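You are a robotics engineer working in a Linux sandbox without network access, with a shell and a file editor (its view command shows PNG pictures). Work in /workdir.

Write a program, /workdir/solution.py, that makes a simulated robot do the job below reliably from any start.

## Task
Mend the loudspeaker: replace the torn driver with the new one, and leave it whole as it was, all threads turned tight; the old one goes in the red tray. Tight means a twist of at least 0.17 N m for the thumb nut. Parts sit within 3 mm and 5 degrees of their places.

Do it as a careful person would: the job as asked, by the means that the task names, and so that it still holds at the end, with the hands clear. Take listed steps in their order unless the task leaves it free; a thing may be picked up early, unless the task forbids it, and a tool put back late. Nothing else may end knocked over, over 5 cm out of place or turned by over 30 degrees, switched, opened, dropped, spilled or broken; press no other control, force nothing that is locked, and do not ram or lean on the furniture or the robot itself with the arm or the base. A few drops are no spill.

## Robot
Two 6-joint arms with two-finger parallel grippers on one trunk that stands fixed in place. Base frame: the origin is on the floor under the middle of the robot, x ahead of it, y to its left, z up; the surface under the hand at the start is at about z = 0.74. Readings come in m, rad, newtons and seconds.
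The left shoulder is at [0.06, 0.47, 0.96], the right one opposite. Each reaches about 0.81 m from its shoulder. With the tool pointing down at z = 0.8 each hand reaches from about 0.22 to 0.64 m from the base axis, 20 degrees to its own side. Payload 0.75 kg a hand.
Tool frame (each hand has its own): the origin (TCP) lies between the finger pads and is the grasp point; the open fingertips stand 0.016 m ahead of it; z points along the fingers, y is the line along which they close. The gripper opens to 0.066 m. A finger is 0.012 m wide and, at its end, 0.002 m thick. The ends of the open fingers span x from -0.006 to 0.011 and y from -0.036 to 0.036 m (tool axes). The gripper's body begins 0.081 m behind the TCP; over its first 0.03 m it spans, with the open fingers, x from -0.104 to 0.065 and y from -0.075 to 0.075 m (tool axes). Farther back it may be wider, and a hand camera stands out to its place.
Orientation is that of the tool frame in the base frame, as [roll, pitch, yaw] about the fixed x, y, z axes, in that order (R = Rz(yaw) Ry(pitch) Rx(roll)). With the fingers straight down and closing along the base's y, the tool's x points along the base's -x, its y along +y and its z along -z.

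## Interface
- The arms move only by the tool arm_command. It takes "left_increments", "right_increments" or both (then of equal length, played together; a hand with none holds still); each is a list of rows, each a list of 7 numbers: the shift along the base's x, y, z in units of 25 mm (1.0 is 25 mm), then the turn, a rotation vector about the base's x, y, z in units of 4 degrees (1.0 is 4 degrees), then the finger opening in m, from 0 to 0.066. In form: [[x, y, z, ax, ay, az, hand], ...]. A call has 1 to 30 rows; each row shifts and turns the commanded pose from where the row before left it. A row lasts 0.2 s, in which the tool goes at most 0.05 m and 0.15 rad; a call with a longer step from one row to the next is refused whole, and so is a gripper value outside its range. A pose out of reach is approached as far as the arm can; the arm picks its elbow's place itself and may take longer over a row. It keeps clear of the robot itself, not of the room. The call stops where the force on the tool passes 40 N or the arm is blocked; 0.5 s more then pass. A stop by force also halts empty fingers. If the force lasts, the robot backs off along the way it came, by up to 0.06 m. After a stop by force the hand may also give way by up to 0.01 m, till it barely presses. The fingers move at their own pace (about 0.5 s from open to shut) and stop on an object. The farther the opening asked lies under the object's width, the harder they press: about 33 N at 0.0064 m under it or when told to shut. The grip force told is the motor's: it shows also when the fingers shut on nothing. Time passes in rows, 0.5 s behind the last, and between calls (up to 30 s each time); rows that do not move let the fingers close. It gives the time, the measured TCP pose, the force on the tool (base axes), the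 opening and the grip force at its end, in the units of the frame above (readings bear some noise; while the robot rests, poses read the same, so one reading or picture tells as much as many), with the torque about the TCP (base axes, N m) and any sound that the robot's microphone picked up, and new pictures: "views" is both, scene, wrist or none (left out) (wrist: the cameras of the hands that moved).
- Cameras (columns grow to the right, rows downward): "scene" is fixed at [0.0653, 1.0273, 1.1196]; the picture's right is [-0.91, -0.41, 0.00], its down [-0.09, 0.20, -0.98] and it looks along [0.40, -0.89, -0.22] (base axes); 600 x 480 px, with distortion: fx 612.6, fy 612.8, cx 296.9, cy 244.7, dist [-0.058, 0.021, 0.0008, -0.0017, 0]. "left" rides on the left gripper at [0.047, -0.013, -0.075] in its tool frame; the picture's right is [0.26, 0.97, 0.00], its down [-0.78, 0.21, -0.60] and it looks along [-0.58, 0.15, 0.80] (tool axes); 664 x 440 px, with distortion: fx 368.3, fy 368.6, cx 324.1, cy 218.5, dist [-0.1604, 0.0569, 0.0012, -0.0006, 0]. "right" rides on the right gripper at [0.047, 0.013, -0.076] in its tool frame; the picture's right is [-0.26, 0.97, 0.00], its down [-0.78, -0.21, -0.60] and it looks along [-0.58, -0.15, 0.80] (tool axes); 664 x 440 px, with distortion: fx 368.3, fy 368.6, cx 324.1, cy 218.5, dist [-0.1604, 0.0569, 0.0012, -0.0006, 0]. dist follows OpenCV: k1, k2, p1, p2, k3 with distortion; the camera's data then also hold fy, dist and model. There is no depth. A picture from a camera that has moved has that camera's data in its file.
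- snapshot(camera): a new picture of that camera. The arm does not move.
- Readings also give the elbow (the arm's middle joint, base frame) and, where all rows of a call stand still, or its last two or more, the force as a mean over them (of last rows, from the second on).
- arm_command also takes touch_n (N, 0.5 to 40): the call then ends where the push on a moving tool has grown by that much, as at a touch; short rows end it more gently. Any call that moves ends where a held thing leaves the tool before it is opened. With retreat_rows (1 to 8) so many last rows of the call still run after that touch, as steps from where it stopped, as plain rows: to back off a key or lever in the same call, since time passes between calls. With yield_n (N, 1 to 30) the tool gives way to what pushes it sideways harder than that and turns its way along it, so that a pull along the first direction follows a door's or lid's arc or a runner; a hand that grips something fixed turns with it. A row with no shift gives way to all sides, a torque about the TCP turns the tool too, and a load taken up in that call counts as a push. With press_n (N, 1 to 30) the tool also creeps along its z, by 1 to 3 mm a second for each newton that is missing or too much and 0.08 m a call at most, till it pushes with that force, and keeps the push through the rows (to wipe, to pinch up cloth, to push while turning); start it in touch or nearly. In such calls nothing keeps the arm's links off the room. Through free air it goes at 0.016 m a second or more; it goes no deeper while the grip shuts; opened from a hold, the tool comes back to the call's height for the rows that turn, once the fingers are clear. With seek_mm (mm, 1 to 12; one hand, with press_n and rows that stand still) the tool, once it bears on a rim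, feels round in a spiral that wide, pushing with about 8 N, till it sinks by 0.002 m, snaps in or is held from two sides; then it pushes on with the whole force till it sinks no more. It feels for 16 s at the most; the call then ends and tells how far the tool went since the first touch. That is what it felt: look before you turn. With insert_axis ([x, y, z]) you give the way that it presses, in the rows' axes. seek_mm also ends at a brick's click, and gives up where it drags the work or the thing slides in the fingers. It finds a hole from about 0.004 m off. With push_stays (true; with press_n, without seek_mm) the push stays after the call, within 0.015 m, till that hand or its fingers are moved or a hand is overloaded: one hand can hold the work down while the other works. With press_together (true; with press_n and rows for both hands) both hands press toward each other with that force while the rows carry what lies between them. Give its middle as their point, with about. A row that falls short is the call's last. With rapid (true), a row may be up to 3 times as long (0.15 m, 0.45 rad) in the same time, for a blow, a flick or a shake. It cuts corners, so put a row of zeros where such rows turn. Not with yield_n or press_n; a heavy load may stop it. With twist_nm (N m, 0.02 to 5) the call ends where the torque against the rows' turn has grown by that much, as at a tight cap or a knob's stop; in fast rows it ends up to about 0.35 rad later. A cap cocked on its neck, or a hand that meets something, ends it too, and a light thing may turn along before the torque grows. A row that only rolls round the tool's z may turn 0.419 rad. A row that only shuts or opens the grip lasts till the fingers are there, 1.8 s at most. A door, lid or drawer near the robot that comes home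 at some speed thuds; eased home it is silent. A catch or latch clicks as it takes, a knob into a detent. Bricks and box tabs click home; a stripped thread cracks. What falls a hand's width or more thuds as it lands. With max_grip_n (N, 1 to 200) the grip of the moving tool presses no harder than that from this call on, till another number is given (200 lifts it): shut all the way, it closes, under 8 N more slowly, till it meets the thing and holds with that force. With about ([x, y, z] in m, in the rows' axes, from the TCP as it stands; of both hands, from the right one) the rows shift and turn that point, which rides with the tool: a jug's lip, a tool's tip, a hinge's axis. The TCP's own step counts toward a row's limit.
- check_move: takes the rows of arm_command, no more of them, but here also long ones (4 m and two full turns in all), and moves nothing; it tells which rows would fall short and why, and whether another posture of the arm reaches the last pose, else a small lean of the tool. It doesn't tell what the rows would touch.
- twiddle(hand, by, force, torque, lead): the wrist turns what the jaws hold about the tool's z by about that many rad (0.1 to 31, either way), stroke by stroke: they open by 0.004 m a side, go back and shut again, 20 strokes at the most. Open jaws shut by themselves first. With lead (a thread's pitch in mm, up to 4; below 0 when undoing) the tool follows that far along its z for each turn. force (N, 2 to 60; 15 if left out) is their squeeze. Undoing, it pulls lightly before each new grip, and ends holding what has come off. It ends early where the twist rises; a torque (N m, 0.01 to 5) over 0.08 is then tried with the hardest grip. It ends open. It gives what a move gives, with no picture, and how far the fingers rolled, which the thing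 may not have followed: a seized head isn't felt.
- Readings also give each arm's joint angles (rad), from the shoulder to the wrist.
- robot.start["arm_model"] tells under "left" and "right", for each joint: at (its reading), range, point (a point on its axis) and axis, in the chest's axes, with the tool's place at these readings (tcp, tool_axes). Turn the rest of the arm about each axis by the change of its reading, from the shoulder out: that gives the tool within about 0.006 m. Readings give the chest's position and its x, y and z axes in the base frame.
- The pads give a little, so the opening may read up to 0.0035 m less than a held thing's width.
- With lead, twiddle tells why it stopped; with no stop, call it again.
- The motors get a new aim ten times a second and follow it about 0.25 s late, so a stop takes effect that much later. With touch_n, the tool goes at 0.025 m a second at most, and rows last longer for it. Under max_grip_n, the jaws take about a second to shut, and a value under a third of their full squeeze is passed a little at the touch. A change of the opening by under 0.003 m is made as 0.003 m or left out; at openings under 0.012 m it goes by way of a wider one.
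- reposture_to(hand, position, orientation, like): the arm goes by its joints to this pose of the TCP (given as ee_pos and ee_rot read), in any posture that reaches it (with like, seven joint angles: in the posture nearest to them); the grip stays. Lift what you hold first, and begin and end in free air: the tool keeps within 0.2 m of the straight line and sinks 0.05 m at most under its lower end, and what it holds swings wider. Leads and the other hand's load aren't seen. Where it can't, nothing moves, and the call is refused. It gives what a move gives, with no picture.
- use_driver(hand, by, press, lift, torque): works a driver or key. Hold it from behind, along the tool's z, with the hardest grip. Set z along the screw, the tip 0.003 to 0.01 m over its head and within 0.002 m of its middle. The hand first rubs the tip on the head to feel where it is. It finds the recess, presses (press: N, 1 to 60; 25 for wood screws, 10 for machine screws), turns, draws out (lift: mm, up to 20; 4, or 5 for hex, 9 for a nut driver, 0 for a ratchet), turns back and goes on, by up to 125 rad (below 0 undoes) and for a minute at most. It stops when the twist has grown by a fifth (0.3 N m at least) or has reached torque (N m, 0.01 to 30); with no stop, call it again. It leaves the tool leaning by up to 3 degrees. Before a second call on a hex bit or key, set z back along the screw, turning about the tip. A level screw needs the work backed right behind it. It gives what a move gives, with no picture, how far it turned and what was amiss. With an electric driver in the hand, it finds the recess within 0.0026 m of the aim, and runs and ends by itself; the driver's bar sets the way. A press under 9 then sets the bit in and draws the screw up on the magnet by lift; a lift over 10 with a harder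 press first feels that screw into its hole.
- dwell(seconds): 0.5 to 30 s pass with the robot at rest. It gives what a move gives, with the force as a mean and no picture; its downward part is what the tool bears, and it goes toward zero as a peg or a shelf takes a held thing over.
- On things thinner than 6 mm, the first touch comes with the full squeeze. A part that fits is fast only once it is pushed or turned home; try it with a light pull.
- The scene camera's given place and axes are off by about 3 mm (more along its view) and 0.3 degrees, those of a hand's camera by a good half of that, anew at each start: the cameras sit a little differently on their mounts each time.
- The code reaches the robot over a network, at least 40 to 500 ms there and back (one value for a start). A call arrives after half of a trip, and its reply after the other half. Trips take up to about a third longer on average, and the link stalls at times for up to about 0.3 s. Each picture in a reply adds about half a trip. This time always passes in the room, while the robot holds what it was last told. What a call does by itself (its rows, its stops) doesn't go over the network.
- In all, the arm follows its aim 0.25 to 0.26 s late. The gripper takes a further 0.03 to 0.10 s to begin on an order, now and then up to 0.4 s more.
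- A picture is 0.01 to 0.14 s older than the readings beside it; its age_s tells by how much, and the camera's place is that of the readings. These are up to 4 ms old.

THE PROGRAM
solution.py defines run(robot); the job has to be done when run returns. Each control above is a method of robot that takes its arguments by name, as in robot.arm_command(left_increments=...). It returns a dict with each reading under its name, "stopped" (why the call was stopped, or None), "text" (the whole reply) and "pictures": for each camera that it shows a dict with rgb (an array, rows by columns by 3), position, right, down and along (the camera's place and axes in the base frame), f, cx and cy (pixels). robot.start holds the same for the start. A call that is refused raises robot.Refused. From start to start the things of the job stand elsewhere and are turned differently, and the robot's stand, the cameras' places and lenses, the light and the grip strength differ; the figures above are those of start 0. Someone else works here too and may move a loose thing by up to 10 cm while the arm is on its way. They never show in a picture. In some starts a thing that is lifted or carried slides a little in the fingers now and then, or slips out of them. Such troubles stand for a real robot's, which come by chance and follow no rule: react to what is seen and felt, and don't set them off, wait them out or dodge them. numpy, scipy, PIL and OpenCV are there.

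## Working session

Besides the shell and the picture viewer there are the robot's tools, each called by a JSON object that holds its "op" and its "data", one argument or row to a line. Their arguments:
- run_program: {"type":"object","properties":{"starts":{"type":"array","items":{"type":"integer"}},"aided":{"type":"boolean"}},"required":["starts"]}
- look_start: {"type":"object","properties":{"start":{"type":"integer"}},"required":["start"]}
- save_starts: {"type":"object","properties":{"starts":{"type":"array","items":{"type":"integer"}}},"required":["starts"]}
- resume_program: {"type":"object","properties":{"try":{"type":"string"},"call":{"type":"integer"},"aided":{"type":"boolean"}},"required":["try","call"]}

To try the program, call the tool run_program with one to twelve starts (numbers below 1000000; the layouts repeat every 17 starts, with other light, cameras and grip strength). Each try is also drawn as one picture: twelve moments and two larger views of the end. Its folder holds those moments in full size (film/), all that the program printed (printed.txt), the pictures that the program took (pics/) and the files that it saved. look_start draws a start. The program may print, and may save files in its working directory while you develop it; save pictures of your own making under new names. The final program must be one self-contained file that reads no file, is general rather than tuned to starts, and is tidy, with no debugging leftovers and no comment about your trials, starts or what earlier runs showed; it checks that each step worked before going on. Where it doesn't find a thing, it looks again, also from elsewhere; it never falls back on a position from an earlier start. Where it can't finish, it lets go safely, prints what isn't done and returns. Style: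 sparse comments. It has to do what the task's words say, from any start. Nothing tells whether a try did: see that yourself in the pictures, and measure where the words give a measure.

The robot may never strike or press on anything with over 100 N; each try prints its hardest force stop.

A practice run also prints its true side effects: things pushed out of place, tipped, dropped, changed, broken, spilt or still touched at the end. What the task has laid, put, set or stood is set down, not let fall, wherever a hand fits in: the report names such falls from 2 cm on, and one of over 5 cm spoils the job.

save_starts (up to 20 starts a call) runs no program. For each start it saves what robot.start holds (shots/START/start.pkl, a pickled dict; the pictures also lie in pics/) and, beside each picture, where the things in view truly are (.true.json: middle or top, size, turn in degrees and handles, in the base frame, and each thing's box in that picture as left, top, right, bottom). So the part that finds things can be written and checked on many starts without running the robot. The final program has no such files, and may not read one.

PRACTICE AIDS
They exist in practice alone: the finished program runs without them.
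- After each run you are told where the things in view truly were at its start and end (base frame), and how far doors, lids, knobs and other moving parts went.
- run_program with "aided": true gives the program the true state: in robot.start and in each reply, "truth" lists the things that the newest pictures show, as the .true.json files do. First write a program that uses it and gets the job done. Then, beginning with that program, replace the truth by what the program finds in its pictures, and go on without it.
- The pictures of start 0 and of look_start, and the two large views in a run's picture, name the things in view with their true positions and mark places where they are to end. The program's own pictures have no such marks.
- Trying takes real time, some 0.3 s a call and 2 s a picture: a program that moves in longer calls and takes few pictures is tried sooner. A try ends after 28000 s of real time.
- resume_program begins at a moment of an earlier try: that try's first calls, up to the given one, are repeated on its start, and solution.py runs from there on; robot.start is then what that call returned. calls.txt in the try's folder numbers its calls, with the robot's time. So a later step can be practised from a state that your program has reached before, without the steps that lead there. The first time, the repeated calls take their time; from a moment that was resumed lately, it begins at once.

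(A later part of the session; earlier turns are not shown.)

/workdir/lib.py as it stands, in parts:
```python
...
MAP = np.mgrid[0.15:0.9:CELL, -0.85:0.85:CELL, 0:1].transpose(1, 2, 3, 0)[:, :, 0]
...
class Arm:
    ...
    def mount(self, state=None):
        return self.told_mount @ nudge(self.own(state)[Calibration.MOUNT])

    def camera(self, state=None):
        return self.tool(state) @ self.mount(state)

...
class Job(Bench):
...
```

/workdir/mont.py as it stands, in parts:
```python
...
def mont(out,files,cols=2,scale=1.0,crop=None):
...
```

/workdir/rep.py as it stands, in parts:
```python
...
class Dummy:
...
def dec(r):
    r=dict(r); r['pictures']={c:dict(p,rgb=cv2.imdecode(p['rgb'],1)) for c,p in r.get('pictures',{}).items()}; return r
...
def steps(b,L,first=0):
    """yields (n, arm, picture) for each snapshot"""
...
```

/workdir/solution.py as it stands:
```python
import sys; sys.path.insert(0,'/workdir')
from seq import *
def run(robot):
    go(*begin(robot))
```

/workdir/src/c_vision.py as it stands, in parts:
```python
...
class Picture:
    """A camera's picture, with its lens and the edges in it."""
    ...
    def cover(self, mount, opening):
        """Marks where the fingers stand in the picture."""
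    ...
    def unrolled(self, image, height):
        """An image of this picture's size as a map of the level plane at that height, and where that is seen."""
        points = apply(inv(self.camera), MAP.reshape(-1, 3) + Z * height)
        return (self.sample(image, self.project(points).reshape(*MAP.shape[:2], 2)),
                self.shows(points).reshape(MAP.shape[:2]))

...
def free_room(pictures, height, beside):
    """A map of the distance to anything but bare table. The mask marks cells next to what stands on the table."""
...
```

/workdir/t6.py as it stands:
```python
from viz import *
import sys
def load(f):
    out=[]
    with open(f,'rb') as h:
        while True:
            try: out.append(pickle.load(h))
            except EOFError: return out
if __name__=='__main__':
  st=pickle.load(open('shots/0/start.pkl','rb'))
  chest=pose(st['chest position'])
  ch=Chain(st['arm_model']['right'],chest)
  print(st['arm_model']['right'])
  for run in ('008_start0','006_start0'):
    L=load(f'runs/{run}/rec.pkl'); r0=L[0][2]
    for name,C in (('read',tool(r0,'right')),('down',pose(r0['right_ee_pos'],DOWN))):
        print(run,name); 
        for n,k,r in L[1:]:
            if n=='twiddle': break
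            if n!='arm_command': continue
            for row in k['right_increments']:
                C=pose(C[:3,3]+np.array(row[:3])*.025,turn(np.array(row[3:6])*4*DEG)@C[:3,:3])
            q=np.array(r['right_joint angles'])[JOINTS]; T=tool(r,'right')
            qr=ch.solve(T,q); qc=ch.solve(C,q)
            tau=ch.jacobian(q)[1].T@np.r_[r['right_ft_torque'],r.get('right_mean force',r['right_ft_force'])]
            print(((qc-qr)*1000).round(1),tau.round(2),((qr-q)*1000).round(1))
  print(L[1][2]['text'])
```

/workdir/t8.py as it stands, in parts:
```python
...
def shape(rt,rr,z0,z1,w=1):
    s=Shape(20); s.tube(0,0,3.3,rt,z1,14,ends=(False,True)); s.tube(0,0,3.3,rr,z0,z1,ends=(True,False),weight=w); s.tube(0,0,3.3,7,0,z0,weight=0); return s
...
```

```bash
cd /workdir; cat seq.py harness.py t14.py; cat shots/0/pics/000_right.true.json | head -c 2500; cat build.py ed.py sm.sh lg.sh
```

```text
from harness import *
def steps(rec,b):
    L,R=b.arms; arm=b.__dict__.setdefault('_arm',{p:b.nearer_arm(p) for p in b.nuts+b.sleeves})
    one=arm[b.nuts[0]] is arm[b.nuts[1]]
    def spot(p):
        a=arm[p]; k=(p in b.sleeves)
        if one: k=2*k+(np.sign(p.seat[1,3])!=a.sign)
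        return pose([*(SPOTS[int(k)]*[1,a.sign]),0])
    def real(name): rec.snapshot(camera='scene'); return truth(rec,name)
    garm=b.__dict__.setdefault('_g',L if b.cabinet[1,3]>.02 else R)
    def guard_off():
        c=b.cabinet[:3,3]; b.carry(garm,b.guard,'table',pose((min(c[0]-.04,.45),c[1]+(.55 if garm is L else -.47),.74)))
    def torn():
        b.carry(L,b.torn,'table',pose((*real('red tray')['centre'][:2],.745+.048)))
    def new():
        t=real('new driver'); b.new.on,b.new.where='table',level((*t['centre'][:2],.788),(t['yaw']+90)*DEG)
        if b.new not in b.parts: b.parts.append(b.new)
        b.carry(R,b.new,'studs',b.new.seat)
    S=[]
    for i,n in enumerate(b.nuts): S+=[(f'undo{i}',lambda n=n:b.undo(arm[n],n)),(f'park{i}',lambda n=n:b.carry(arm[n],n,'baffle',spot(n)))]
    S+=[('guard_off',guard_off)]+[(f'sleeve_off{i}',lambda n=n:b.carry(arm[n],n,'baffle',spot(n))) for i,n in enumerate(b.sleeves)]
    S+=[('torn',torn),('new',new)]+[(f'sleeve_on{i}',lambda n=n:b.carry(arm[n],n,'studs',n.seat)) for i,n in list(enumerate(b.sleeves))[::-1]]
    S+=[('guard_on',lambda:b.carry(garm,b.guard,'studs',b.guard.seat))]
    for i,n in list(enumerate(b.nuts))[::-1]: S+=[(f'nut_on{i}',lambda n=n:b.carry(arm[n],n,'studs',shifted(n.seat,Z*THREAD))),(f'tight{i}',lambda n=n:b.do_up(arm[n],n))]
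    return S+[('end',lambda:[b.rest(a) for a in b.arms])]
def go(rec,b,after=None,until=None):
    S=steps(rec,b); names=[s[0] for s in S]
    for name,f in S[names.index(after)+1 if after else 0:names.index(until)+1 if until else None]:
        say('=====',name)
        try: f()
        except Trouble as t: say('TROUBLE',t); print('TROUBLE in',name,t); rec.show('nut','cab','sleeve','guard','driver'); return
        rec.show('cab',{'und':'nut','par':'nut','gua':'guard','sle':'sleeve','tor':'torn','new':'new'}.get(name[:3],'nut')); checkpoint(rec,b,name)
import sys, pickle, time, os
sys.path.insert(0,'/workdir')
import lib
from viz import *
LOG=open('log.txt','w')
def say(*a): print(*a,file=LOG,flush=True)
lib.print=say
class Rec:
    """records the replies; pictures go to PNG"""
    def __init__(s,robot): s.r=robot; s.start=robot.start; s.Refused=robot.Refused; s.n=0; s.wall={}; s.t0=time.time(); s.f=open('rec.pkl','wb'); s.dump('start',{},robot.start); s.truth=robot.start.get('truth',[])
    def dump(s,name,k,r):
        r=dict(r); r['pictures']={c:dict(p,rgb=cv2.imencode('.png',p['rgb'])[1]) for c,p in r.get('pictures',{}).items()}
        pickle.dump((name,k,r),s.f); s.f.flush()
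    def __getattr__(s,name):
        def call(**k):
            t0=time.time(); r=getattr(s.r,name)(**k); s.wall[name]=s.wall.get(name,0)+time.time()-t0; s.n+=1; s.dump(name,k,r); s.last=r
            if r.get('truth'): s.truth=r['truth']
            h=k.get('hand') or next((x[:-11] for x in k if x.endswith('_increments')),None)
            if h and name!='check_move':
                opt={a:b for a,b in k.items() if not a.endswith('increments') and a not in('views','hand','position','orientation','like')}
                rows=np.array(k.get(h+'_increments',[[0]*7])); d=rows.sum(0)
                extra=[l for l in r['text'].split('\n') if not l.startswith(('time_s','left_','right_','chest','left joints','right joints','truth'))]
                say(f"  #{s.n} t{r['time_s']:.0f} {name[:4]} {h[0]} n{len(rows)} d{(d[:3]*25).round(1)} r{np.linalg.norm(d[3:6])*4:.0f} {opt or ''} -> {(np.array(r[h+'_ee_pos'])*1000).round(1)} F{np.round(r.get(h+'_mean force',r[h+'_ft_force']),1)} T{r[h+'_ft_torque']} w{r[h+'_gripper_width']*1000:.1f} g{r[h+'_grasp_force']:.0f}",*extra)
            return r
        return call
    def show(s,*names):
        for t in s.truth:
            if 'centre' in t and any(n in t['name'] for n in names): say('     TRUTH',t['name'],t['centre'],t['yaw'],t['tilt'])
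def hook(rec):
    os.makedirs('ov',exist_ok=True); old=lib.Bench.look
    def look(self,arm,*a,**k):
        c0=inv(arm.camera())@self.cabinet; t=time.time()
        f=old(self,arm,*a,**k)
        cv2.imwrite(f'ov/{rec.n:04d}.jpg',overlay(f,scale=1.5))
        say(f'  look #{rec.n} {arm.side[0]} {time.time()-t:.1f}s cab {f.share("cabinet"):.2f}/{f.support["cabinet"][1]:.0f} jump',f6(inv(c0)@inv(arm.camera())@self.cabinet),' '.join(f'{p.name[0]}{p.name.split()[-1][0]}:{p.share:.2f}/{p.sought:.0f}' for p in self.parts if p.sought>0),*[f'\n      held {p.name} '+f6(p.where@pose(axes=DOWN))+' in cab '+f6(inv(self.cabinet)@self.place_of(p)) for p in self.parts if p.on is arm])
        return f
    lib.Bench.look=look
    oldg=lib.Job.choose_grasp
    def choose(self,arm,part,*a):
        t=time.time(); g,s,e=oldg(self,arm,part,*a)
        say(f'--- grasp {part.name} {arm.side} lean {tilt_of(g@pose(axes=DOWN))/DEG:.0f} rel {heading_of(g)/DEG:.0f} headings {heading_of(s@g)/DEG:.0f} {heading_of(e@g)/DEG:.0f} gaps',round(self.clearance(part,s@g,part.width+.012)/MM,1),round(self.clearance(part,e@g,part.width+.012)/MM,1),f'{time.time()-t:.1f}s')
        return g,s,e
    lib.Job.choose_grasp=choose
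    olds=lib.Arm.sink
    def sink(self,target,point=PAD,*a,**k):
        say('    sink from',(self.miss(target,point)[0]/MM).round(1)); r=olds(self,target,point,*a,**k); say('    sink',r,(self.miss(target,point)[0]/MM).round(1)); return r
    lib.Arm.sink=sink
    oldm=lib.Arm.move
    def move(self,target,*a,**k):
        q0=self.q; oldm(self,target,*a,**k); s,r=self.miss(target); A=turn(Z*self.chain.azimuth(target[:3,3]))
        say('      miss',(s@A/MM).round(1),(r@A/DEG).round(1),'dq',((self.q-q0)*1000).round(),'lag',((self.chain.solve(self.aim,self.q)-self.q)*1000).round(),'sag',(self.sag[[1,2,4]]*1000).round())
    lib.Arm.move=move
    oldc=lib.Arm.correct
    def correct(self,target,point,limits):
        q0=self.q; a0=self.chain.solve(self.aim,q0); e0=self.errors(target,point,[1]*6)[0]; oldc(self,target,point,limits); e=self.errors(target,point,[1]*6)[0]; a=self.chain.solve(self.aim,q0)
        say('      corr',e0.round(1),'>',e.round(1),'cmd',((a-a0)*1000).round(),'got',((self.q-q0)*1000).round(),'lag',((a-self.q)*1000).round())
    lib.Arm.correct=correct
def truth(rec,name): return [t for t in rec.truth if name in t['name'] and 'centre' in t][0]
def checkpoint(rec,b,name):
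    for o in [b]+b.arms: o.robot=None
    pickle.dump((rec.n,b),open(f'ck_{name}.pkl','wb'))
    for o in [b]+b.arms: o.robot=rec
    say(f'=== CHECKPOINT {name} at call {rec.n}, wall {time.time()-rec.t0:.0f}',{k:round(v) for k,v in rec.wall.items()})
def resume(robot,path):
    rec=Rec(robot); hook(rec); rec.n,b=pickle.load(open('/workdir/runs/'+path,'rb'))
    for o in [b]+b.arms: o.robot=rec
    for a in b.arms:
        if a.side+'_ee_pos' in robot.start: assert np.abs(a.read[:3,3]-robot.start[a.side+'_ee_pos']).max()<.004,('wrong call; want',rec.n)
    import types; new=Job(types.SimpleNamespace(start=pickle.load(open('/workdir/shots/0/start.pkl','rb')))); b.cabinet_shape=new.cabinet_shape
    for p,q in zip(b.nuts+b.sleeves+[b.guard,b.torn,b.new],new.nuts+new.sleeves+[new.guard,new.torn,new.new]):
        for k,v in vars(q).items():
            if k not in vars(p) or k in('shape','hold','width','foot','holes','headings'): setattr(p,k,v)
    for k,v in vars(new).items():
        if k not in vars(b): setattr(b,k,v)
    return rec,b
def begin(robot):
    rec=Rec(robot); hook(rec); b=Job(rec)
    c=truth(rec,'cabinet')
    b.calibration.set_cabinet(level((*c['centre'][:2],.85),(c['yaw']+90)*DEG),.0005,.0003,.003)
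    return rec,b
from rep import *
import json,time,sys
def tr(i,name):
    for c in('scene','left','right'):
        for t in json.load(open(f'shots/{i}/pics/000_{c}.true.json')):
            if name in t['name'] and 'centre' in t: return t
if __name__=='__main__':
  ims=[]
  for i in range(17):
    st=pickle.load(open(f'shots/{i}/start.pkl','rb')); import types; b=Job(types.SimpleNamespace(start=st))
    P={c:Picture(st['pictures'][c]) for c in st['pictures']}
    for a in b.arms: P[a.side].cover(a.mount(),a.width); P[a.side].camera=a.camera()
    t=time.time(); c=tr(i,'cabinet'); W=sweep(P['scene'],b.cabinet_shape,level((.47,0,.85)),.25,np.arange(-40,50,10)*DEG,[],3)
    s=f'{i} cab '+' '.join('%d/%d'%(np.linalg.norm(w[:2,3]-c['centre'][:2])/MM,yaw_of(w)/DEG) for w in W)+' %.1fs'%(time.time()-t)
    t=time.time(); c=tr(i,'new driver'); W=sweep(P['right'],b.new.shape,level((.4,-.22,.788)),.2,[0],[(b.cabinet_shape,level((*tr(i,'cabinet')['centre'][:2],.85)))],3)
    s+=' | new '+' '.join('%d'%(np.linalg.norm(w[:2,3]-c['centre'][:2])/MM) for w in W)+' %.1fs'%(time.time()-t)
    c=tr(i,'red tray')
    for ps in (list(P.values()),[P['scene']]):
        m=redness(ps,.76); Y_,S=match_rectangle(m,(.2,.17)); k=np.unravel_index(S.argmax(),S.shape)
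        s+=' | tray %.2f'%S.max()+str(((MAP[k[1:]][:2]-c['centre'][:2])/MM).round())+' %d'%(wrap(Y_[k[0]]-c['yaw']*DEG,np.pi)/DEG)
        ims.append(np.dstack([((m+1)*127).astype(np.uint8)]*3))
    print(s)
  print(c); mont('v/m_w.jpg',ims,6,.9)
{"time_s": 0.0, "things": [{"name": "new driver", "centre": [0.364, -0.266, 0.774], "size": [0.154, 0.112, 0.068], "yaw": -99.0, "tilt": 0, "foot_top_z": [0.74, 0.808], "box": [113, 47, 285, 171]}, {"name": "spacer sleeve", "centre": [0.41, 0.067, 0.865], "size": [0.015, 0.015, 0.022], "yaw": -90.0, "tilt": 0, "foot_top_z": [0.854, 0.876], "box": [610, 107, 642, 127]}, {"name": "spacer sleeve", "centre": [0.41, -0.067, 0.865], "size": [0.015, 0.015, 0.022], "yaw": -90.0, "tilt": 0, "foot_top_z": [0.854, 0.876]}, {"name": "speaker guard", "centre": [0.41, 0.0, 0.885], "size": [0.154, 0.112, 0.018], "yaw": -90.0, "tilt": 0, "foot_top_z": [0.876, 0.894], "box": [435, 52, 667, 170]}, {"name": "thumb nut", "centre": [0.41, 0.067, 0.888], "size": [0.025, 0.025, 0.014], "yaw": -90.0, "tilt": 0, "foot_top_z": [0.881, 0.895], "box": [631, 113, 667, 144]}, {"name": "thumb nut", "centre": [0.41, -0.067, 0.888], "size": [0.025, 0.025, 0.014], "yaw": -90.0, "tilt": 0, "foot_top_z": [0.881, 0.895], "box": [439, 159, 458, 190]}, {"name": "torn driver", "centre": [0.41, 0.0, 0.836], "size": [0.154, 0.112, 0.068], "yaw": -90.0, "tilt": 0, "foot_top_z": [0.802, 0.87], "box": [427, 44, 640, 166]}, {"name": "red tray", "top": [0.393, 0.32, 0.745], "size": [0.186, 0.156], "yaw": -109.0}, {"name": "loudspeaker cabinet", "centre": [0.41, 0.0, 0.816], "size": [0.17, 0.17, 0.153], "yaw": -90.0, "tilt": 0, "foot_top_z": [0.74, 0.893], "box": [384, -20, 668, 232]}, {"name": "red tray", "centre": [0.393, 0.32, 0.754], "size": [0.2, 0.17, 0.028], "yaw": -109.0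, "tilt": 0, "foot_top_z": [0.74, 0.768]}, {"name": "loudspeaker leaflet", "centre": [0.637, 0.403, 0.873], "size": [0.42, 0.193, 0.265], "yaw": -90.0, "tilt": 0, "foot_top_z": [0.74, 1.005], "box": [602, 255, 668, 273]}]}import glob
def build():
    return ''.join(open(f).read() for f in sorted(glob.glob('/workdir/src/*.py')))
if __name__=='__main__':
    open('/workdir/lib.py','w').write(build())
def sub(f,a,b,n=1):
    s=open(f).read(); assert a in s,(f,a); open(f,'w').write(s.replace(a,b,n))
def between(f,a,b,new):
    s=open(f).read(); i=s.index(a); j=s.index(b,i) if b else len(s); open(f,'w').write(s[:i]+new+s[j:])
A,B,C,D,E,J=['src/'+n for n in('a_geom.py','b_shapes.py','c_vision.py','d_arm.py','e_bench.py','f_job.py')]
grep "====\|CHECK\|TROUBLE\|grasp\|stopped\|TRUTH\|^the \|found\|out of reach" $(sh /workdir/last.sh $1)log.txt | grep -v "^===== " | sed "s/ T\[.*\] w/ w/; s/{'repost.*//; s/{'arm_c.*//" | cut -c1-190
# usage: lg.sh [n-th last]   compact log
cat $(sh /workdir/last.sh $1)log.txt | sed 's/ T\[.*\] w/ w/; s/ dq \[.*//; s/arm_ //' | cut -c1-210
```

```bash
cd /workdir; sed -i "s/for t in json.load(open(f'shots\/{i}\/pics\/000_{c}.true.json')):/for t in json.load(open(f'shots\/{i}\/pics\/000_{c}.true.json'))['things']:/" t14.py; cat rep.py viz.py mont.py; time python3 t14.py
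```

```text
from t6 import *
import lib
class Dummy:
    def __init__(s,start): s.start=dec(start)
def dec(r):
    r=dict(r); r['pictures']={c:dict(p,rgb=cv2.imdecode(p['rgb'],1)) for c,p in r.get('pictures',{}).items()}; return r
def truth(r,name): return [t for t in r['truth'] if name in t['name'] and 'centre' in t]
def fresh(L):
    b=Job(Dummy(L[0][2])); c=truth(L[0][2],'cabinet')[0]
    b.calibration.set_cabinet(level((*c['centre'][:2],.85),(c['yaw']+90)*DEG),.0005,.0003,.003); return b
def steps(b,L,first=0):
    """yields (n, arm, picture) for each snapshot"""
    for i,(name,k,r) in enumerate(L):
        if i==0: continue
        if name=='snapshot':
            if k['camera']=='scene': continue
            arm=b.arms[k['camera']=='right']; p=Picture(dec(r)['pictures'][k['camera']]); p.cover(arm.mount(),arm.width); yield i+first,arm,p
        else:
            h=k.get('hand') or next((x[:-11] for x in k if x.endswith('_increments')),None)
            if h: b.arms[h=='right'].take(r)
from lib import *
import pickle
from mont import mont
np.set_printoptions(suppress=True,linewidth=200,precision=3)
def overlay(fit,k=0,scale=2,gamma=0.6,crop=None):
    pic,cam,_=fit.views[k]
    im=(255*(pic.rgb[:,:,::-1]/255.)**gamma).astype(np.uint8); 
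    cs,_=cv2.findContours(pic.covered,cv2.RETR_LIST,cv2.CHAIN_APPROX_NONE); im=im.copy(); cv2.drawContours(im,cs,-1,(255,100,0),1)
    im=cv2.resize(im,None,fx=scale,fy=scale,interpolation=cv2.INTER_CUBIC)
    for c,n,o in fit.outlines():
        if o.picture is not pic: continue
        o.search(3); m,a=o.misses(fit.between(c,n),1.0)
        for (u,v),g in zip(o.pixels,a):
            cv2.circle(im,(int(((u+.5)*scale-.5)*16),int(((v+.5)*scale-.5)*16)),12 if scale<3 else 18,(0,255,0) if g>0.25 else (0,0,255),-1,cv2.LINE_AA,4)
    if crop: im=im[int(crop[1]*scale):int(crop[3]*scale),int(crop[0]*scale):int(crop[2]*scale)]
    return im
def tool(r,h): return pose(r[h+'_ee_pos'],Rotation.from_euler('xyz',r[h+'_ee_rot']).as_matrix())
def f6(T): v=six_of(T); return '[%5.2f %5.2f %5.2f | %6.2f %6.2f %6.2f]'%(*(v[:3]/DEG),*(v[3:]/MM))
def heat(views,curve,A,B,occl=True):
    """views: (pic, part_in_camera, occluders); curve(a,b)->(points,tangents) in mm"""
    H=np.zeros((len(B),len(A))); N=H.copy()
    pts=[[curve(a,b) for a in A] for b in B]
    P=np.array([[c[0] for c in row] for row in pts])*MM; Tn=np.array([[c[1] for c in row] for row in pts])
    sh=P.shape[:3]; P=P.reshape(-1,3); Tn=Tn.reshape(-1,3)
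    for pic,T,oc in views:
        Pc=apply(T,P); px=pic.project(Pc); n=unit(pic.project(Pc+Tn@T[:3,:3].T*1e-4)-px)[:,::-1]*[1,-1]
        ok=pic.shows(Pc)
        for s,w in oc:
            l=inv(w); ok[ok]=~s.hides(l[:3,3],apply(l,Pc[ok]))
        def smp(q): 
            q=q.reshape(sh[0]*sh[1],sh[2],2); return pic.sample(pic.soft,q)
        g=(np.sqrt(((smp(px+.5*n)-smp(px-.5*n))**2).mean(2))/(smp(px+2*n)+smp(px-2*n)).mean(2)*2).reshape(-1); g=g/(g+.15)
        H+=(g*ok).reshape(sh).sum(2); N+=ok.reshape(sh).sum(2)
    return H/(N+0.02*N.max()+1e-9)
def peaks(H,A,B,n=10):
    from scipy.ndimage import maximum_filter,gaussian_filter
    H=gaussian_filter(H,0.7); m=(H==maximum_filter(H,5)); idx=sorted(zip(-H[m],*np.nonzero(m)))[:n]
    return ' '.join('(%.1f,%.1f:%.2f)'%(A[j],B[i],-v) for v,i,j in sorted(idx,key=lambda t:t[2]))
def ring(r,z,x=0,y=0,n=40):
    a=np.linspace(0,2*np.pi,n,endpoint=False)+.03; return np.c_[x+r*np.cos(a),y+r*np.sin(a),z+0*a],np.c_[-np.sin(a),np.cos(a),0*a]
def seg(a,b,n=10):
    a=np.array(a,float);b=np.array(b,float); return np.linspace(a,b,n),np.tile(unit(b-a),(n,1))
import sys,cv2,numpy as np
def mont(out,files,cols=2,scale=1.0,crop=None):
    ims=[]
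    for f in files:
        im=cv2.imread(f) if isinstance(f,str) else f
        if crop: im=im[crop[1]:crop[3],crop[0]:crop[2]]
        if ims and not crop: im=cv2.resize(im,(ims[0].shape[1],ims[0].shape[0]))
        else: im=cv2.resize(im,None,fx=scale,fy=scale,interpolation=cv2.INTER_CUBIC if scale>1 else cv2.INTER_AREA)
        im=im.copy()
        if isinstance(f,str): cv2.putText(im,f.split('/')[-1][:-4],(3,im.shape[0]-5),0,0.45,(0,255,0),1)
        ims.append(im)
    while len(ims)%cols: ims.append(np.zeros_like(ims[0]))
    cv2.imwrite(out,np.vstack([np.hstack(ims[i:i+cols]) for i in range(0,len(ims),cols)]))
if __name__=='__main__':
    crop=None; a=sys.argv[1:]
    if a[3].count(',')==3: crop=list(map(int,a.pop(3).split(',')))
    mont(a[0],a[3:],int(a[1]),float(a[2]),crop)
0 cab 13/0 50/29 74/-40 1.6s | new 10 242 230 0.5s | tray 1.15[  7. -15.] -4 | tray 1.18[ -8. -35.] -89
1 cab 8/0 371/-10 149/0 1.4s | new 13 232 286 0.4s | tray 1.23[-24.  -3.] 9 | tray 1.40[-4.  2.] 3
2 cab 7/0 245/-10 158/20 1.5s | new 26 271 250 0.5s | tray 1.32[-21. -17.] 9 | tray 1.27[4. 8.] -1
3 cab 373/0 5/0 205/0 1.6s | new 13 295 290 0.4s | tray 1.23[ 6. 14.] 4 | tray 1.48[1. 4.] 4
4 cab 12/0 372/0 139/0 1.4s | new 20 298 298 0.3s | tray 1.37[13.  2.] 0 | tray 1.43[3. 2.] 0
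5 cab 4/0 71/10 110/0 1.4s | new 18 332 343 0.5s | tray 1.07[-1. -1.] -4 | tray 0.76[-11.  44.] -11
6 cab 3/0 179/0 125/0 1.5s | new 21 298 285 0.4s | tray 1.38[-9.  2.] 3 | tray 1.29[-4. -3.] 3
7 cab 4/0 148/0 56/0 0.7s | new 4 252 246 0.3s | tray 1.43[9. 1.] 1 | tray 1.40[ 4. -4.] 1
8 cab 2/0 394/20 159/0 1.4s | new 27 236 218 0.3s | tray 1.05[ 4. -0.] 0 | tray 1.43[ 4. -0.] 0
9 cab 13/0 188/0 135/0 1.5s | new 9 335 199 0.4s | tray 1.41[ 2. 11.] 4 | tray 1.38[-3. 11.] 4
10 cab 20/0 180/0 399/-10 1.4s | new 7 242 92 0.3s | tray 1.34[  6. -15.] 4 | tray 1.29[  1. -15.] -1
11 cab 9/0 232/-29 282/29 1.4s | new 9 256 226 0.4s | tray 1.33[-8.  4.] 0 | tray 1.13[12.  9.] -5
12 cab 13/0 302/-29 331/-40 1.3s | new 13 247 277 0.3s | tray 1.26[ 6. -6.] -4 | tray 1.20[-14. -26.] -88
13 cab 6/0 165/0 47/0 1.4s | new 32 272 260 0.3s | tray 1.39[-6.  9.] 4 | tray 1.38[-1.  9.] 4
14 cab 7/0 233/-10 276/-40 1.6s | new 23 245 228 0.2s | tray 1.34[0. 7.] 9 | tray 1.28[0. 7.] -3
15 cab 2/0 244/10 137/10 1.6s | new 14 199 211 0.3s | tray 1.29[1. 6.] -1 | tray 1.26[-4. -4.] 4
16 cab 2/0 275/-29 150/0 0.7s | new 12 264 274 0.3s | tray 1.36[-7. 10.] 0 | tray 1.44[3. 0.] 0
{'name': 'red tray', 'centre': [0.422, 0.39, 0.754], 'size': [0.2, 0.17, 0.028], 'yaw': -72.0, 'tilt': 0, 'foot_top_z': [0.74, 0.768], 'box': [203, 274, 321, 381]}
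real	0m45.269s
user	0m43.413s
sys	0m0.407s
```

```bash
cd /workdir; cat t6.py | head -30; ls runs | tail -30; cat v/*survey* 2>/dev/null | head; cat runs/023_start10/log.txt | cut -c1-200 | head -30; ls runs/023_start10 runs/023_start10/pics
```

```text
from viz import *
import sys
def load(f):
    out=[]
    with open(f,'rb') as h:
        while True:
            try: out.append(pickle.load(h))
            except EOFError: return out
if __name__=='__main__':
  st=pickle.load(open('shots/0/start.pkl','rb'))
  chest=pose(st['chest position'])
  ch=Chain(st['arm_model']['right'],chest)
  print(st['arm_model']['right'])
  for run in ('008_start0','006_start0'):
    L=load(f'runs/{run}/rec.pkl'); r0=L[0][2]
    for name,C in (('read',tool(r0,'right')),('down',pose(r0['right_ee_pos'],DOWN))):
        print(run,name); 
        for n,k,r in L[1:]:
            if n=='twiddle': break
            if n!='arm_command': continue
            for row in k['right_increments']:
                C=pose(C[:3,3]+np.array(row[:3])*.025,turn(np.array(row[3:6])*4*DEG)@C[:3,:3])
            q=np.array(r['right_joint angles'])[JOINTS]; T=tool(r,'right')
            qr=ch.solve(T,q); qc=ch.solve(C,q)
            tau=ch.jacobian(q)[1].T@np.r_[r['right_ft_torque'],r.get('right_mean force',r['right_ft_force'])]
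            print(((qc-qr)*1000).round(1),tau.round(2),((qr-q)*1000).round(1))
  print(L[1][2]['text'])
002_start0
003_start0
004_start0
005_start0
006_start0
007_start0
008_start0
009_start0
010_start0
011_start0
012_start0
013_start0
014_start0
015_start0
016_start0
017_start0
018_start0
019_start1
019_start8
020_start8
021_start1
022_start1
022_start10
023_start1
023_start10
023_start11
023_start16
023_start5
023_start8
  #1 t2 repo r n1 d[0 0 0] r0  -> [ 661.1 -334.7 1043.1] F[-4.7 -1.7 -2.5] T[0.0, 0.1, -0.01] w66.0 g0
  #2 t3 arm_ r n1 d[  3.5   1.  -27.9] r3  -> [ 665.  -330.1 1016.5] F[-5.8 -1.3 -2.2] T[-0.01, -0.07, -0.04] w66.0 g0
  #3 t4 arm_ r n1 d[  2.2   0.6 -28. ] r3  -> [ 666.8 -329.5  989.7] F[-0.9  0.1  1.6] T[-0.02, 0.04, -0.06] w66.0 g0
  #4 t5 arm_ r n1 d[  1.    0.3 -28.1] r3  -> [ 667.2 -329.4  960. ] F[-3.3 -0.2 -0.2] T[0.04, -0.06, -0.02] w66.0 g0
  #5 t6 arm_ r n1 d[ -0.2  -0.1 -28.1] r3  -> [ 666.2 -329.8  931.2] F[-3.3 -1.4  0.1] T[-0.04, 0.01, -0.01] w66.0 g0
  #6 t7 arm_ r n1 d[ -1.4  -0.4 -28.1] r3  -> [ 665.  -330.3  904.5] F[-5.8 -2.4 -0.4] T[0.02, -0.05, -0.01] w66.0 g0
down q [ 0.269  0.977  0.528 -0.131  1.438  0.56 ] lag [  1.  -7. -14.  -3.   2.   0.] z 904.5
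  #7 t8 arm_ r n1 d[ 0.8  0.2 12.5] r1  -> [ 664.2 -330.4  904.2] F[-2.3 -0.1 -1.9] T[-0.01, -0.05, 0.03] w66.0 g0
-0.02 q [ 0.269  0.981  0.519 -0.132  1.449  0.561] lag [  1. -31.  -5.  -2.  -9.  -1.] z 904.2
  #8 t9 arm_ r n1 d[ 0.5  0.1 12.5] r1  -> [ 664.9 -330.6  910.2] F[9.4 2.1 0.3] T[-0.01, 0.07, 0.0] w66.0 g0
-0.02 q [ 0.269  0.961  0.54  -0.134  1.432  0.561] lag [  1. -31. -26.  -0.   8.  -1.] z 910.2
  #9 t10 arm_ r n1 d[ 0.3  0.1 12.5] r1  -> [ 665.6 -330.6  923.9] F[8.7 2.7 0.1] T[-0.06, 0.1, 0.03] w66.0 g0
-0.02 q [ 0.27   0.933  0.552 -0.136  1.425  0.565] lag [  0. -23. -38.   2.  15.  -5.] z 923.9
  #10 t10 arm_ r n1 d[ 0.1  0.  12.5] r1  -> [ 666.  -330.2  930.8] F[ 2.1  0.5 -1. ] T[0.04, -0.06, 0.03] w66.0 g0
-0.02 q [ 0.27   0.932  0.533 -0.134  1.439  0.563] lag [  0. -42. -19.   0.   1.  -3.] z 930.8
  #11 t11 arm_ r n1 d[-0.2 -0.1 12.5] r1  -> [ 667.6 -329.8  949. ] F[6.8 2.3 1.7] T[-0.01, 0.08, -0.06] w66.0 g0
-0.02 q [ 0.269  0.905  0.529 -0.134  1.436  0.56 ] lag [  1. -35. -15.  -0.   4.   0.] z 949.0
  #12 t12 arm_ r n1 d[-0.4 -0.1 12.5] r1  -> [ 667.5 -329.7  959.9] F[ 0.2 -1.  -2. ] T[0.07, -0.06, 0.04] w66.0 g0
-0.02 q [ 0.269  0.893  0.517 -0.133  1.446  0.56 ] lag [  1. -43.  -3.  -1.  -6.   0.] z 959.9
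  #13 t13 arm_ r n1 d[  0.4   0.1 -12.5] r1  -> [ 668.7 -329.5  960.5] F[3.9 1.  1.3] T[-0.06, 0.07, -0.01] w66.0 g0
0.02 q [ 0.269  0.895  0.513 -0.133  1.443  0.559] lag [  1. -25.   1.  -1.  -3.   1.] z 960.5
  #14 t14 arm_ r n1 d[  0.2   0.1 -12.5] r1  -> [ 667.8 -329.   955. ] F[-5.5 -1.5 -0.4] T[-0.04, -0.05, 0.0] w66.0 g0
0.02 q [ 0.27   0.903  0.513 -0.131  1.446  0.561] lag [  0. -13.   1.  -3.  -6.  -1.] z 955.0
  #15 t15 arm_ r n1 d[ -0.1  -0.  -12.5] r1  -> [ 668.2 -328.8  942.1] F[-6.7 -0.9 -0.1] T[-0.02, -0.04, -0.01] w66.0 g0
0.02 q [ 0.27   0.932  0.498 -0.131  1.454  0.559] lag [  0. -22.  16.  -3. -14.   1.] z 942.1
  #16 t16 arm_ r n1 d[ -0.3  -0.1 -12.5] r1  -> [ 668.1 -329.2  931.5] F[-1.   0.4  1. ] T[-0.02, 0.03, 0.0] w66.0 g0
0.02 q [ 0.269  0.948  0.499 -0.131  1.452  0.559] lag [  1. -18.  15.  -3. -12.   1.] z 931.5
  #17 t17 arm_ r n1 d[ -0.5  -0.1 -12.5] r1  -> [ 667.1 -329.5  920. ] F[-2.1 -0.4  1.3] T[-0.05, 0.01, -0.02] w66.0 g0
0.02 q [ 0.269  0.954  0.524 -0.132  1.436  0.56 ] lag [  1.  -4. -10.  -2.   4.   0.] z 920.0
  #18 t18 arm_ r n1 d[ -0.8  -0.2 -12.5] r1  -> [ 666.1 -329.7  907.2] F[-2.3  0.1  0.1] T[-0.02, 0.1, 0.0] w66.0 g0
runs/023_start10:
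calls.txt
film
film.png
log.txt
ov
pics
printed.txt
rec.pkl
solution.py

runs/023_start10/pics:
000_left.json
000_left.png
000_right.json
000_right.png
000_scene.json
000_scene.png
044_left.json
044_left.png
047_left.json
047_left.png
050_right.json
050_right.png
053_right.json
053_right.png
055_scene.json
055_scene.png
```

```bash
cd /workdir; cat runs/023_start10/solution.py; cat > t15.py <<'EOF'
from rep import *
import time,types
ims=[]
for i in (10,5,8,16,1,11):
    L=load(f'runs/023_start{i}/rec.pkl'); b=Job(Dummy(L[0][2])); st=dec(L[0][2])
    c=[t for t in L[0][2]['truth'] if 'cabinet' in t['name'] and 'centre' in t][0]['centre']
    P=[]
    for a in b.arms:
        p=Picture(st['pictures'][a.side]); p.cover(a.mount(),a.width); p.camera=a.camera(); P.append(p)
    for n,arm,p in steps(b,L): p.camera=arm.camera(); P.append(p)
    sc=Picture(st['pictures']['scene'])
    d=np.abs(MAP[...,:2]-c[:2]).max(2); beside=(d>.10)&(d<.16)
    for ps in (P[2:],P+[sc]):
        room=free_room(ps,.74,beside); im=cv2.applyColorMap((room/.12*255).clip(0,255).astype(np.uint8),cv2.COLORMAP_VIRIDIS); im[room>.095]=(0,0,255)
        ims.append(im[::-1,::-1])
    col=np.zeros(MAP.shape[:2]+(3,),np.uint8)
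    for p in P[2:]:
        v,s=p.unrolled(p.rgb,.74); col[s]=v[s][:,::-1]
    ims.append(col[::-1,::-1])
mont('v/m_w.jpg',ims,3,1.4)
EOF
python3 t15.py
```

```text
import sys; sys.path.insert(0,'/workdir')
from seq import *
def run(robot):
    rec,b=begin(robot); L,R=b.arms; ch=R.chain
    def show(tag):
        say(tag,'q',R.q.round(3),'lag',((ch.solve(R.aim,R.q)-R.q)*1000).round(),'z',(R.read[2,3]*1000).round(1))
    for q0 in ([0.27,0.995,0.514,-0.134,1.44,0.56],[0.27,0.80,0.95,-0.134,1.25,0.56]):
        q=np.array(q0); q[1]-=.25
        aim=ch.at(q); rec.reposture_to(hand='right',position=aim[:3,3].tolist(),orientation=Rotation.from_matrix(aim[:3,:3]).as_euler('xyz').tolist(),like=np.insert(q*ch.signs,2,0).tolist()); R.take(rec.last); R.aim=aim
        for k in range(5): q[1]+=.045; R.rows([ch.at(q)])
        show('down')
        for d in [-.02]*6+[.02]*6:
            q[1]+=d; R.rows([ch.at(q)]); show(d)
    for arm in b.arms:
        for p,h,l in(((.33,.42,1.0),0,0),((.30,.25,1.0),0,0.1)):
            arm.reposture(pose(np.array(p)*[1,arm.sign,1],pointing(h,l))); arm.picture()
        b.rest(arm)
    rec.snapshot(camera='scene')
```

View /workdir/v/m_w.jpg

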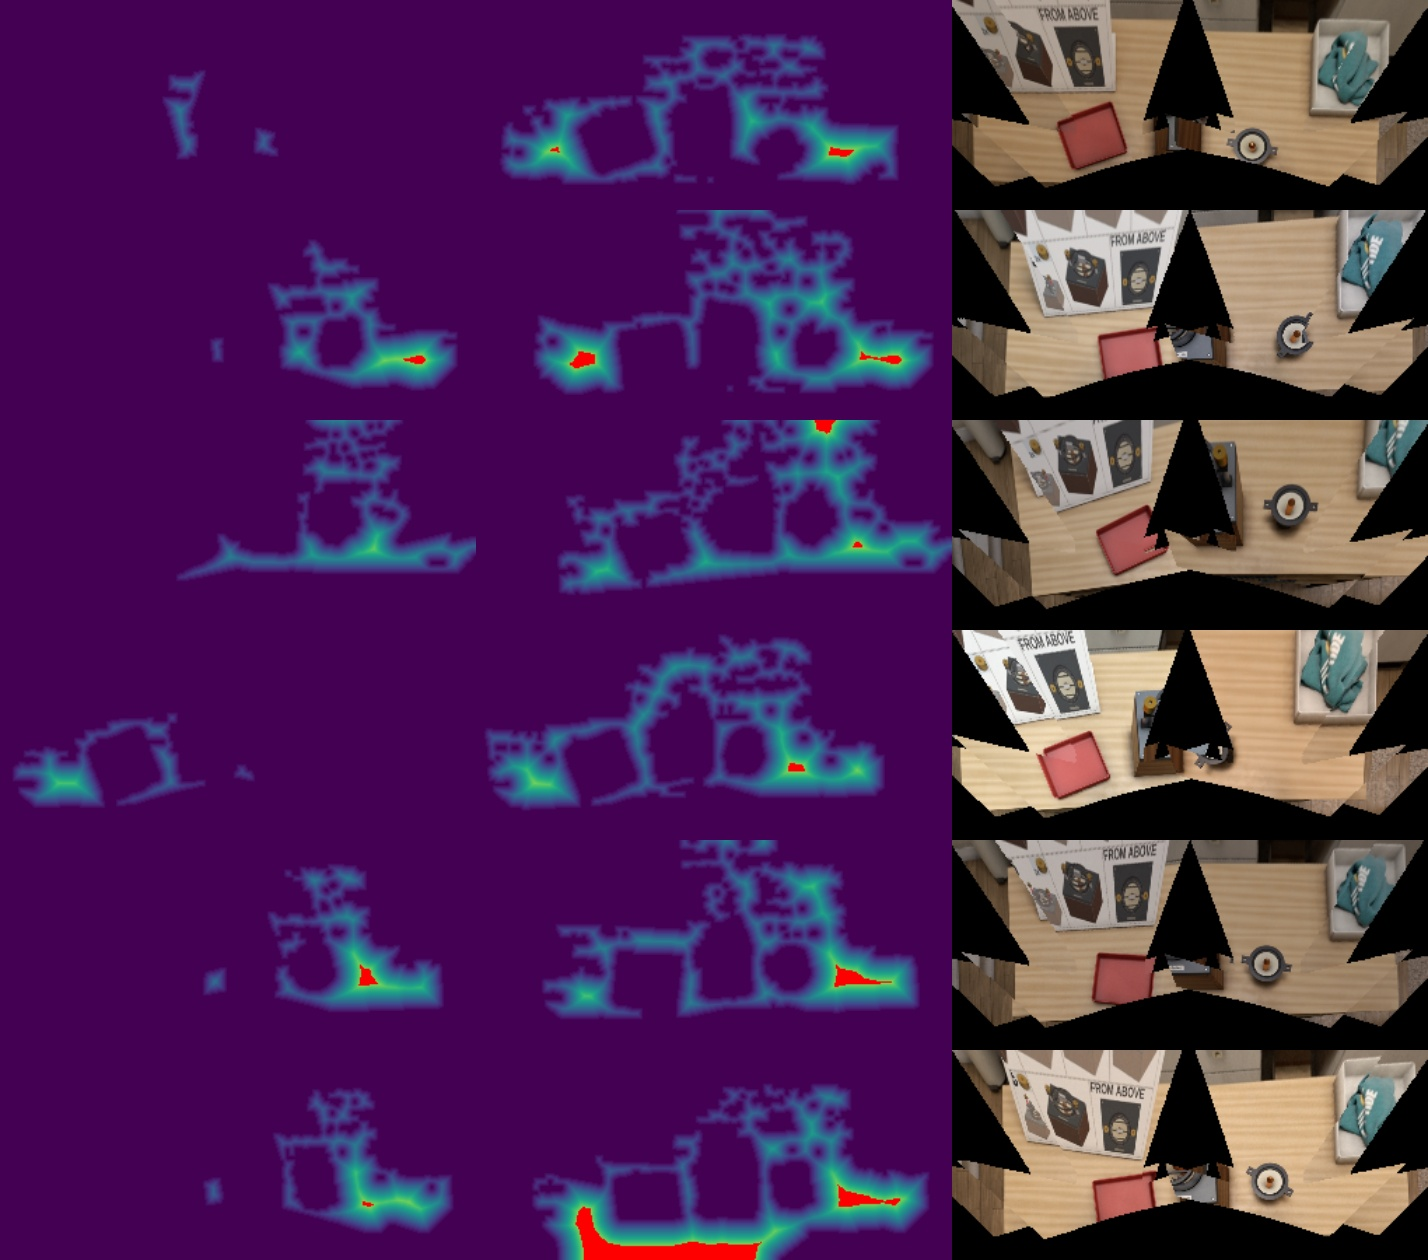

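```bash
cd /workdir; cat > t15.py <<'EOF'
from rep import *
import time,types
ims=[]
for i in (10,5,8,16,1,11):
    L=load(f'runs/023_start{i}/rec.pkl'); b=Job(Dummy(L[0][2])); st=dec(L[0][2])
    c=[t for t in L[0][2]['truth'] if 'cabinet' in t['name'] and 'centre' in t][0]['centre']
    P=[]
    for n,arm,p in steps(b,L): p.camera=arm.camera(); P.append(p)
    for p in P[0],P[2]:
        smooth = cv2.GaussianBlur(np.log(p.soft), (0, 0), 1.8)
        slope = np.hypot(*(cv2.Sobel(smooth, cv2.CV_32F, i, 1 - i, scale=1 / 8) for i in (1, 0))).max(2)
        v,s=p.unrolled(np.dstack([smooth,cv2.dilate(slope,np.ones((3,3),np.uint8))]),.74)
        near=s&(np.abs(MAP[...,0]-c[0])<.1)&(np.abs(MAP[...,1]-c[1])<.6)&(v[...,3]<.02)
        ref=np.median(v[near,:3],axis=0); off=v[...,:3]-ref
        f=lambda a,hi:(cv2.applyColorMap((a/hi*255).clip(0,255).astype(np.uint8),cv2.COLORMAP_TURBO)*s[...,None])[::-1,::-1]
        half=slice(0,200) if p is P[0] else slice(140,340)
        ims+=[x[:,half] for x in(f(v[...,3],.06),f(np.abs(off.mean(2)),.6),f(np.ptp(off,axis=2),.3))]
mont('v/m_w.jpg',ims,6,1.3)
EOF
python3 t15.py
```

```text
(no output)
```

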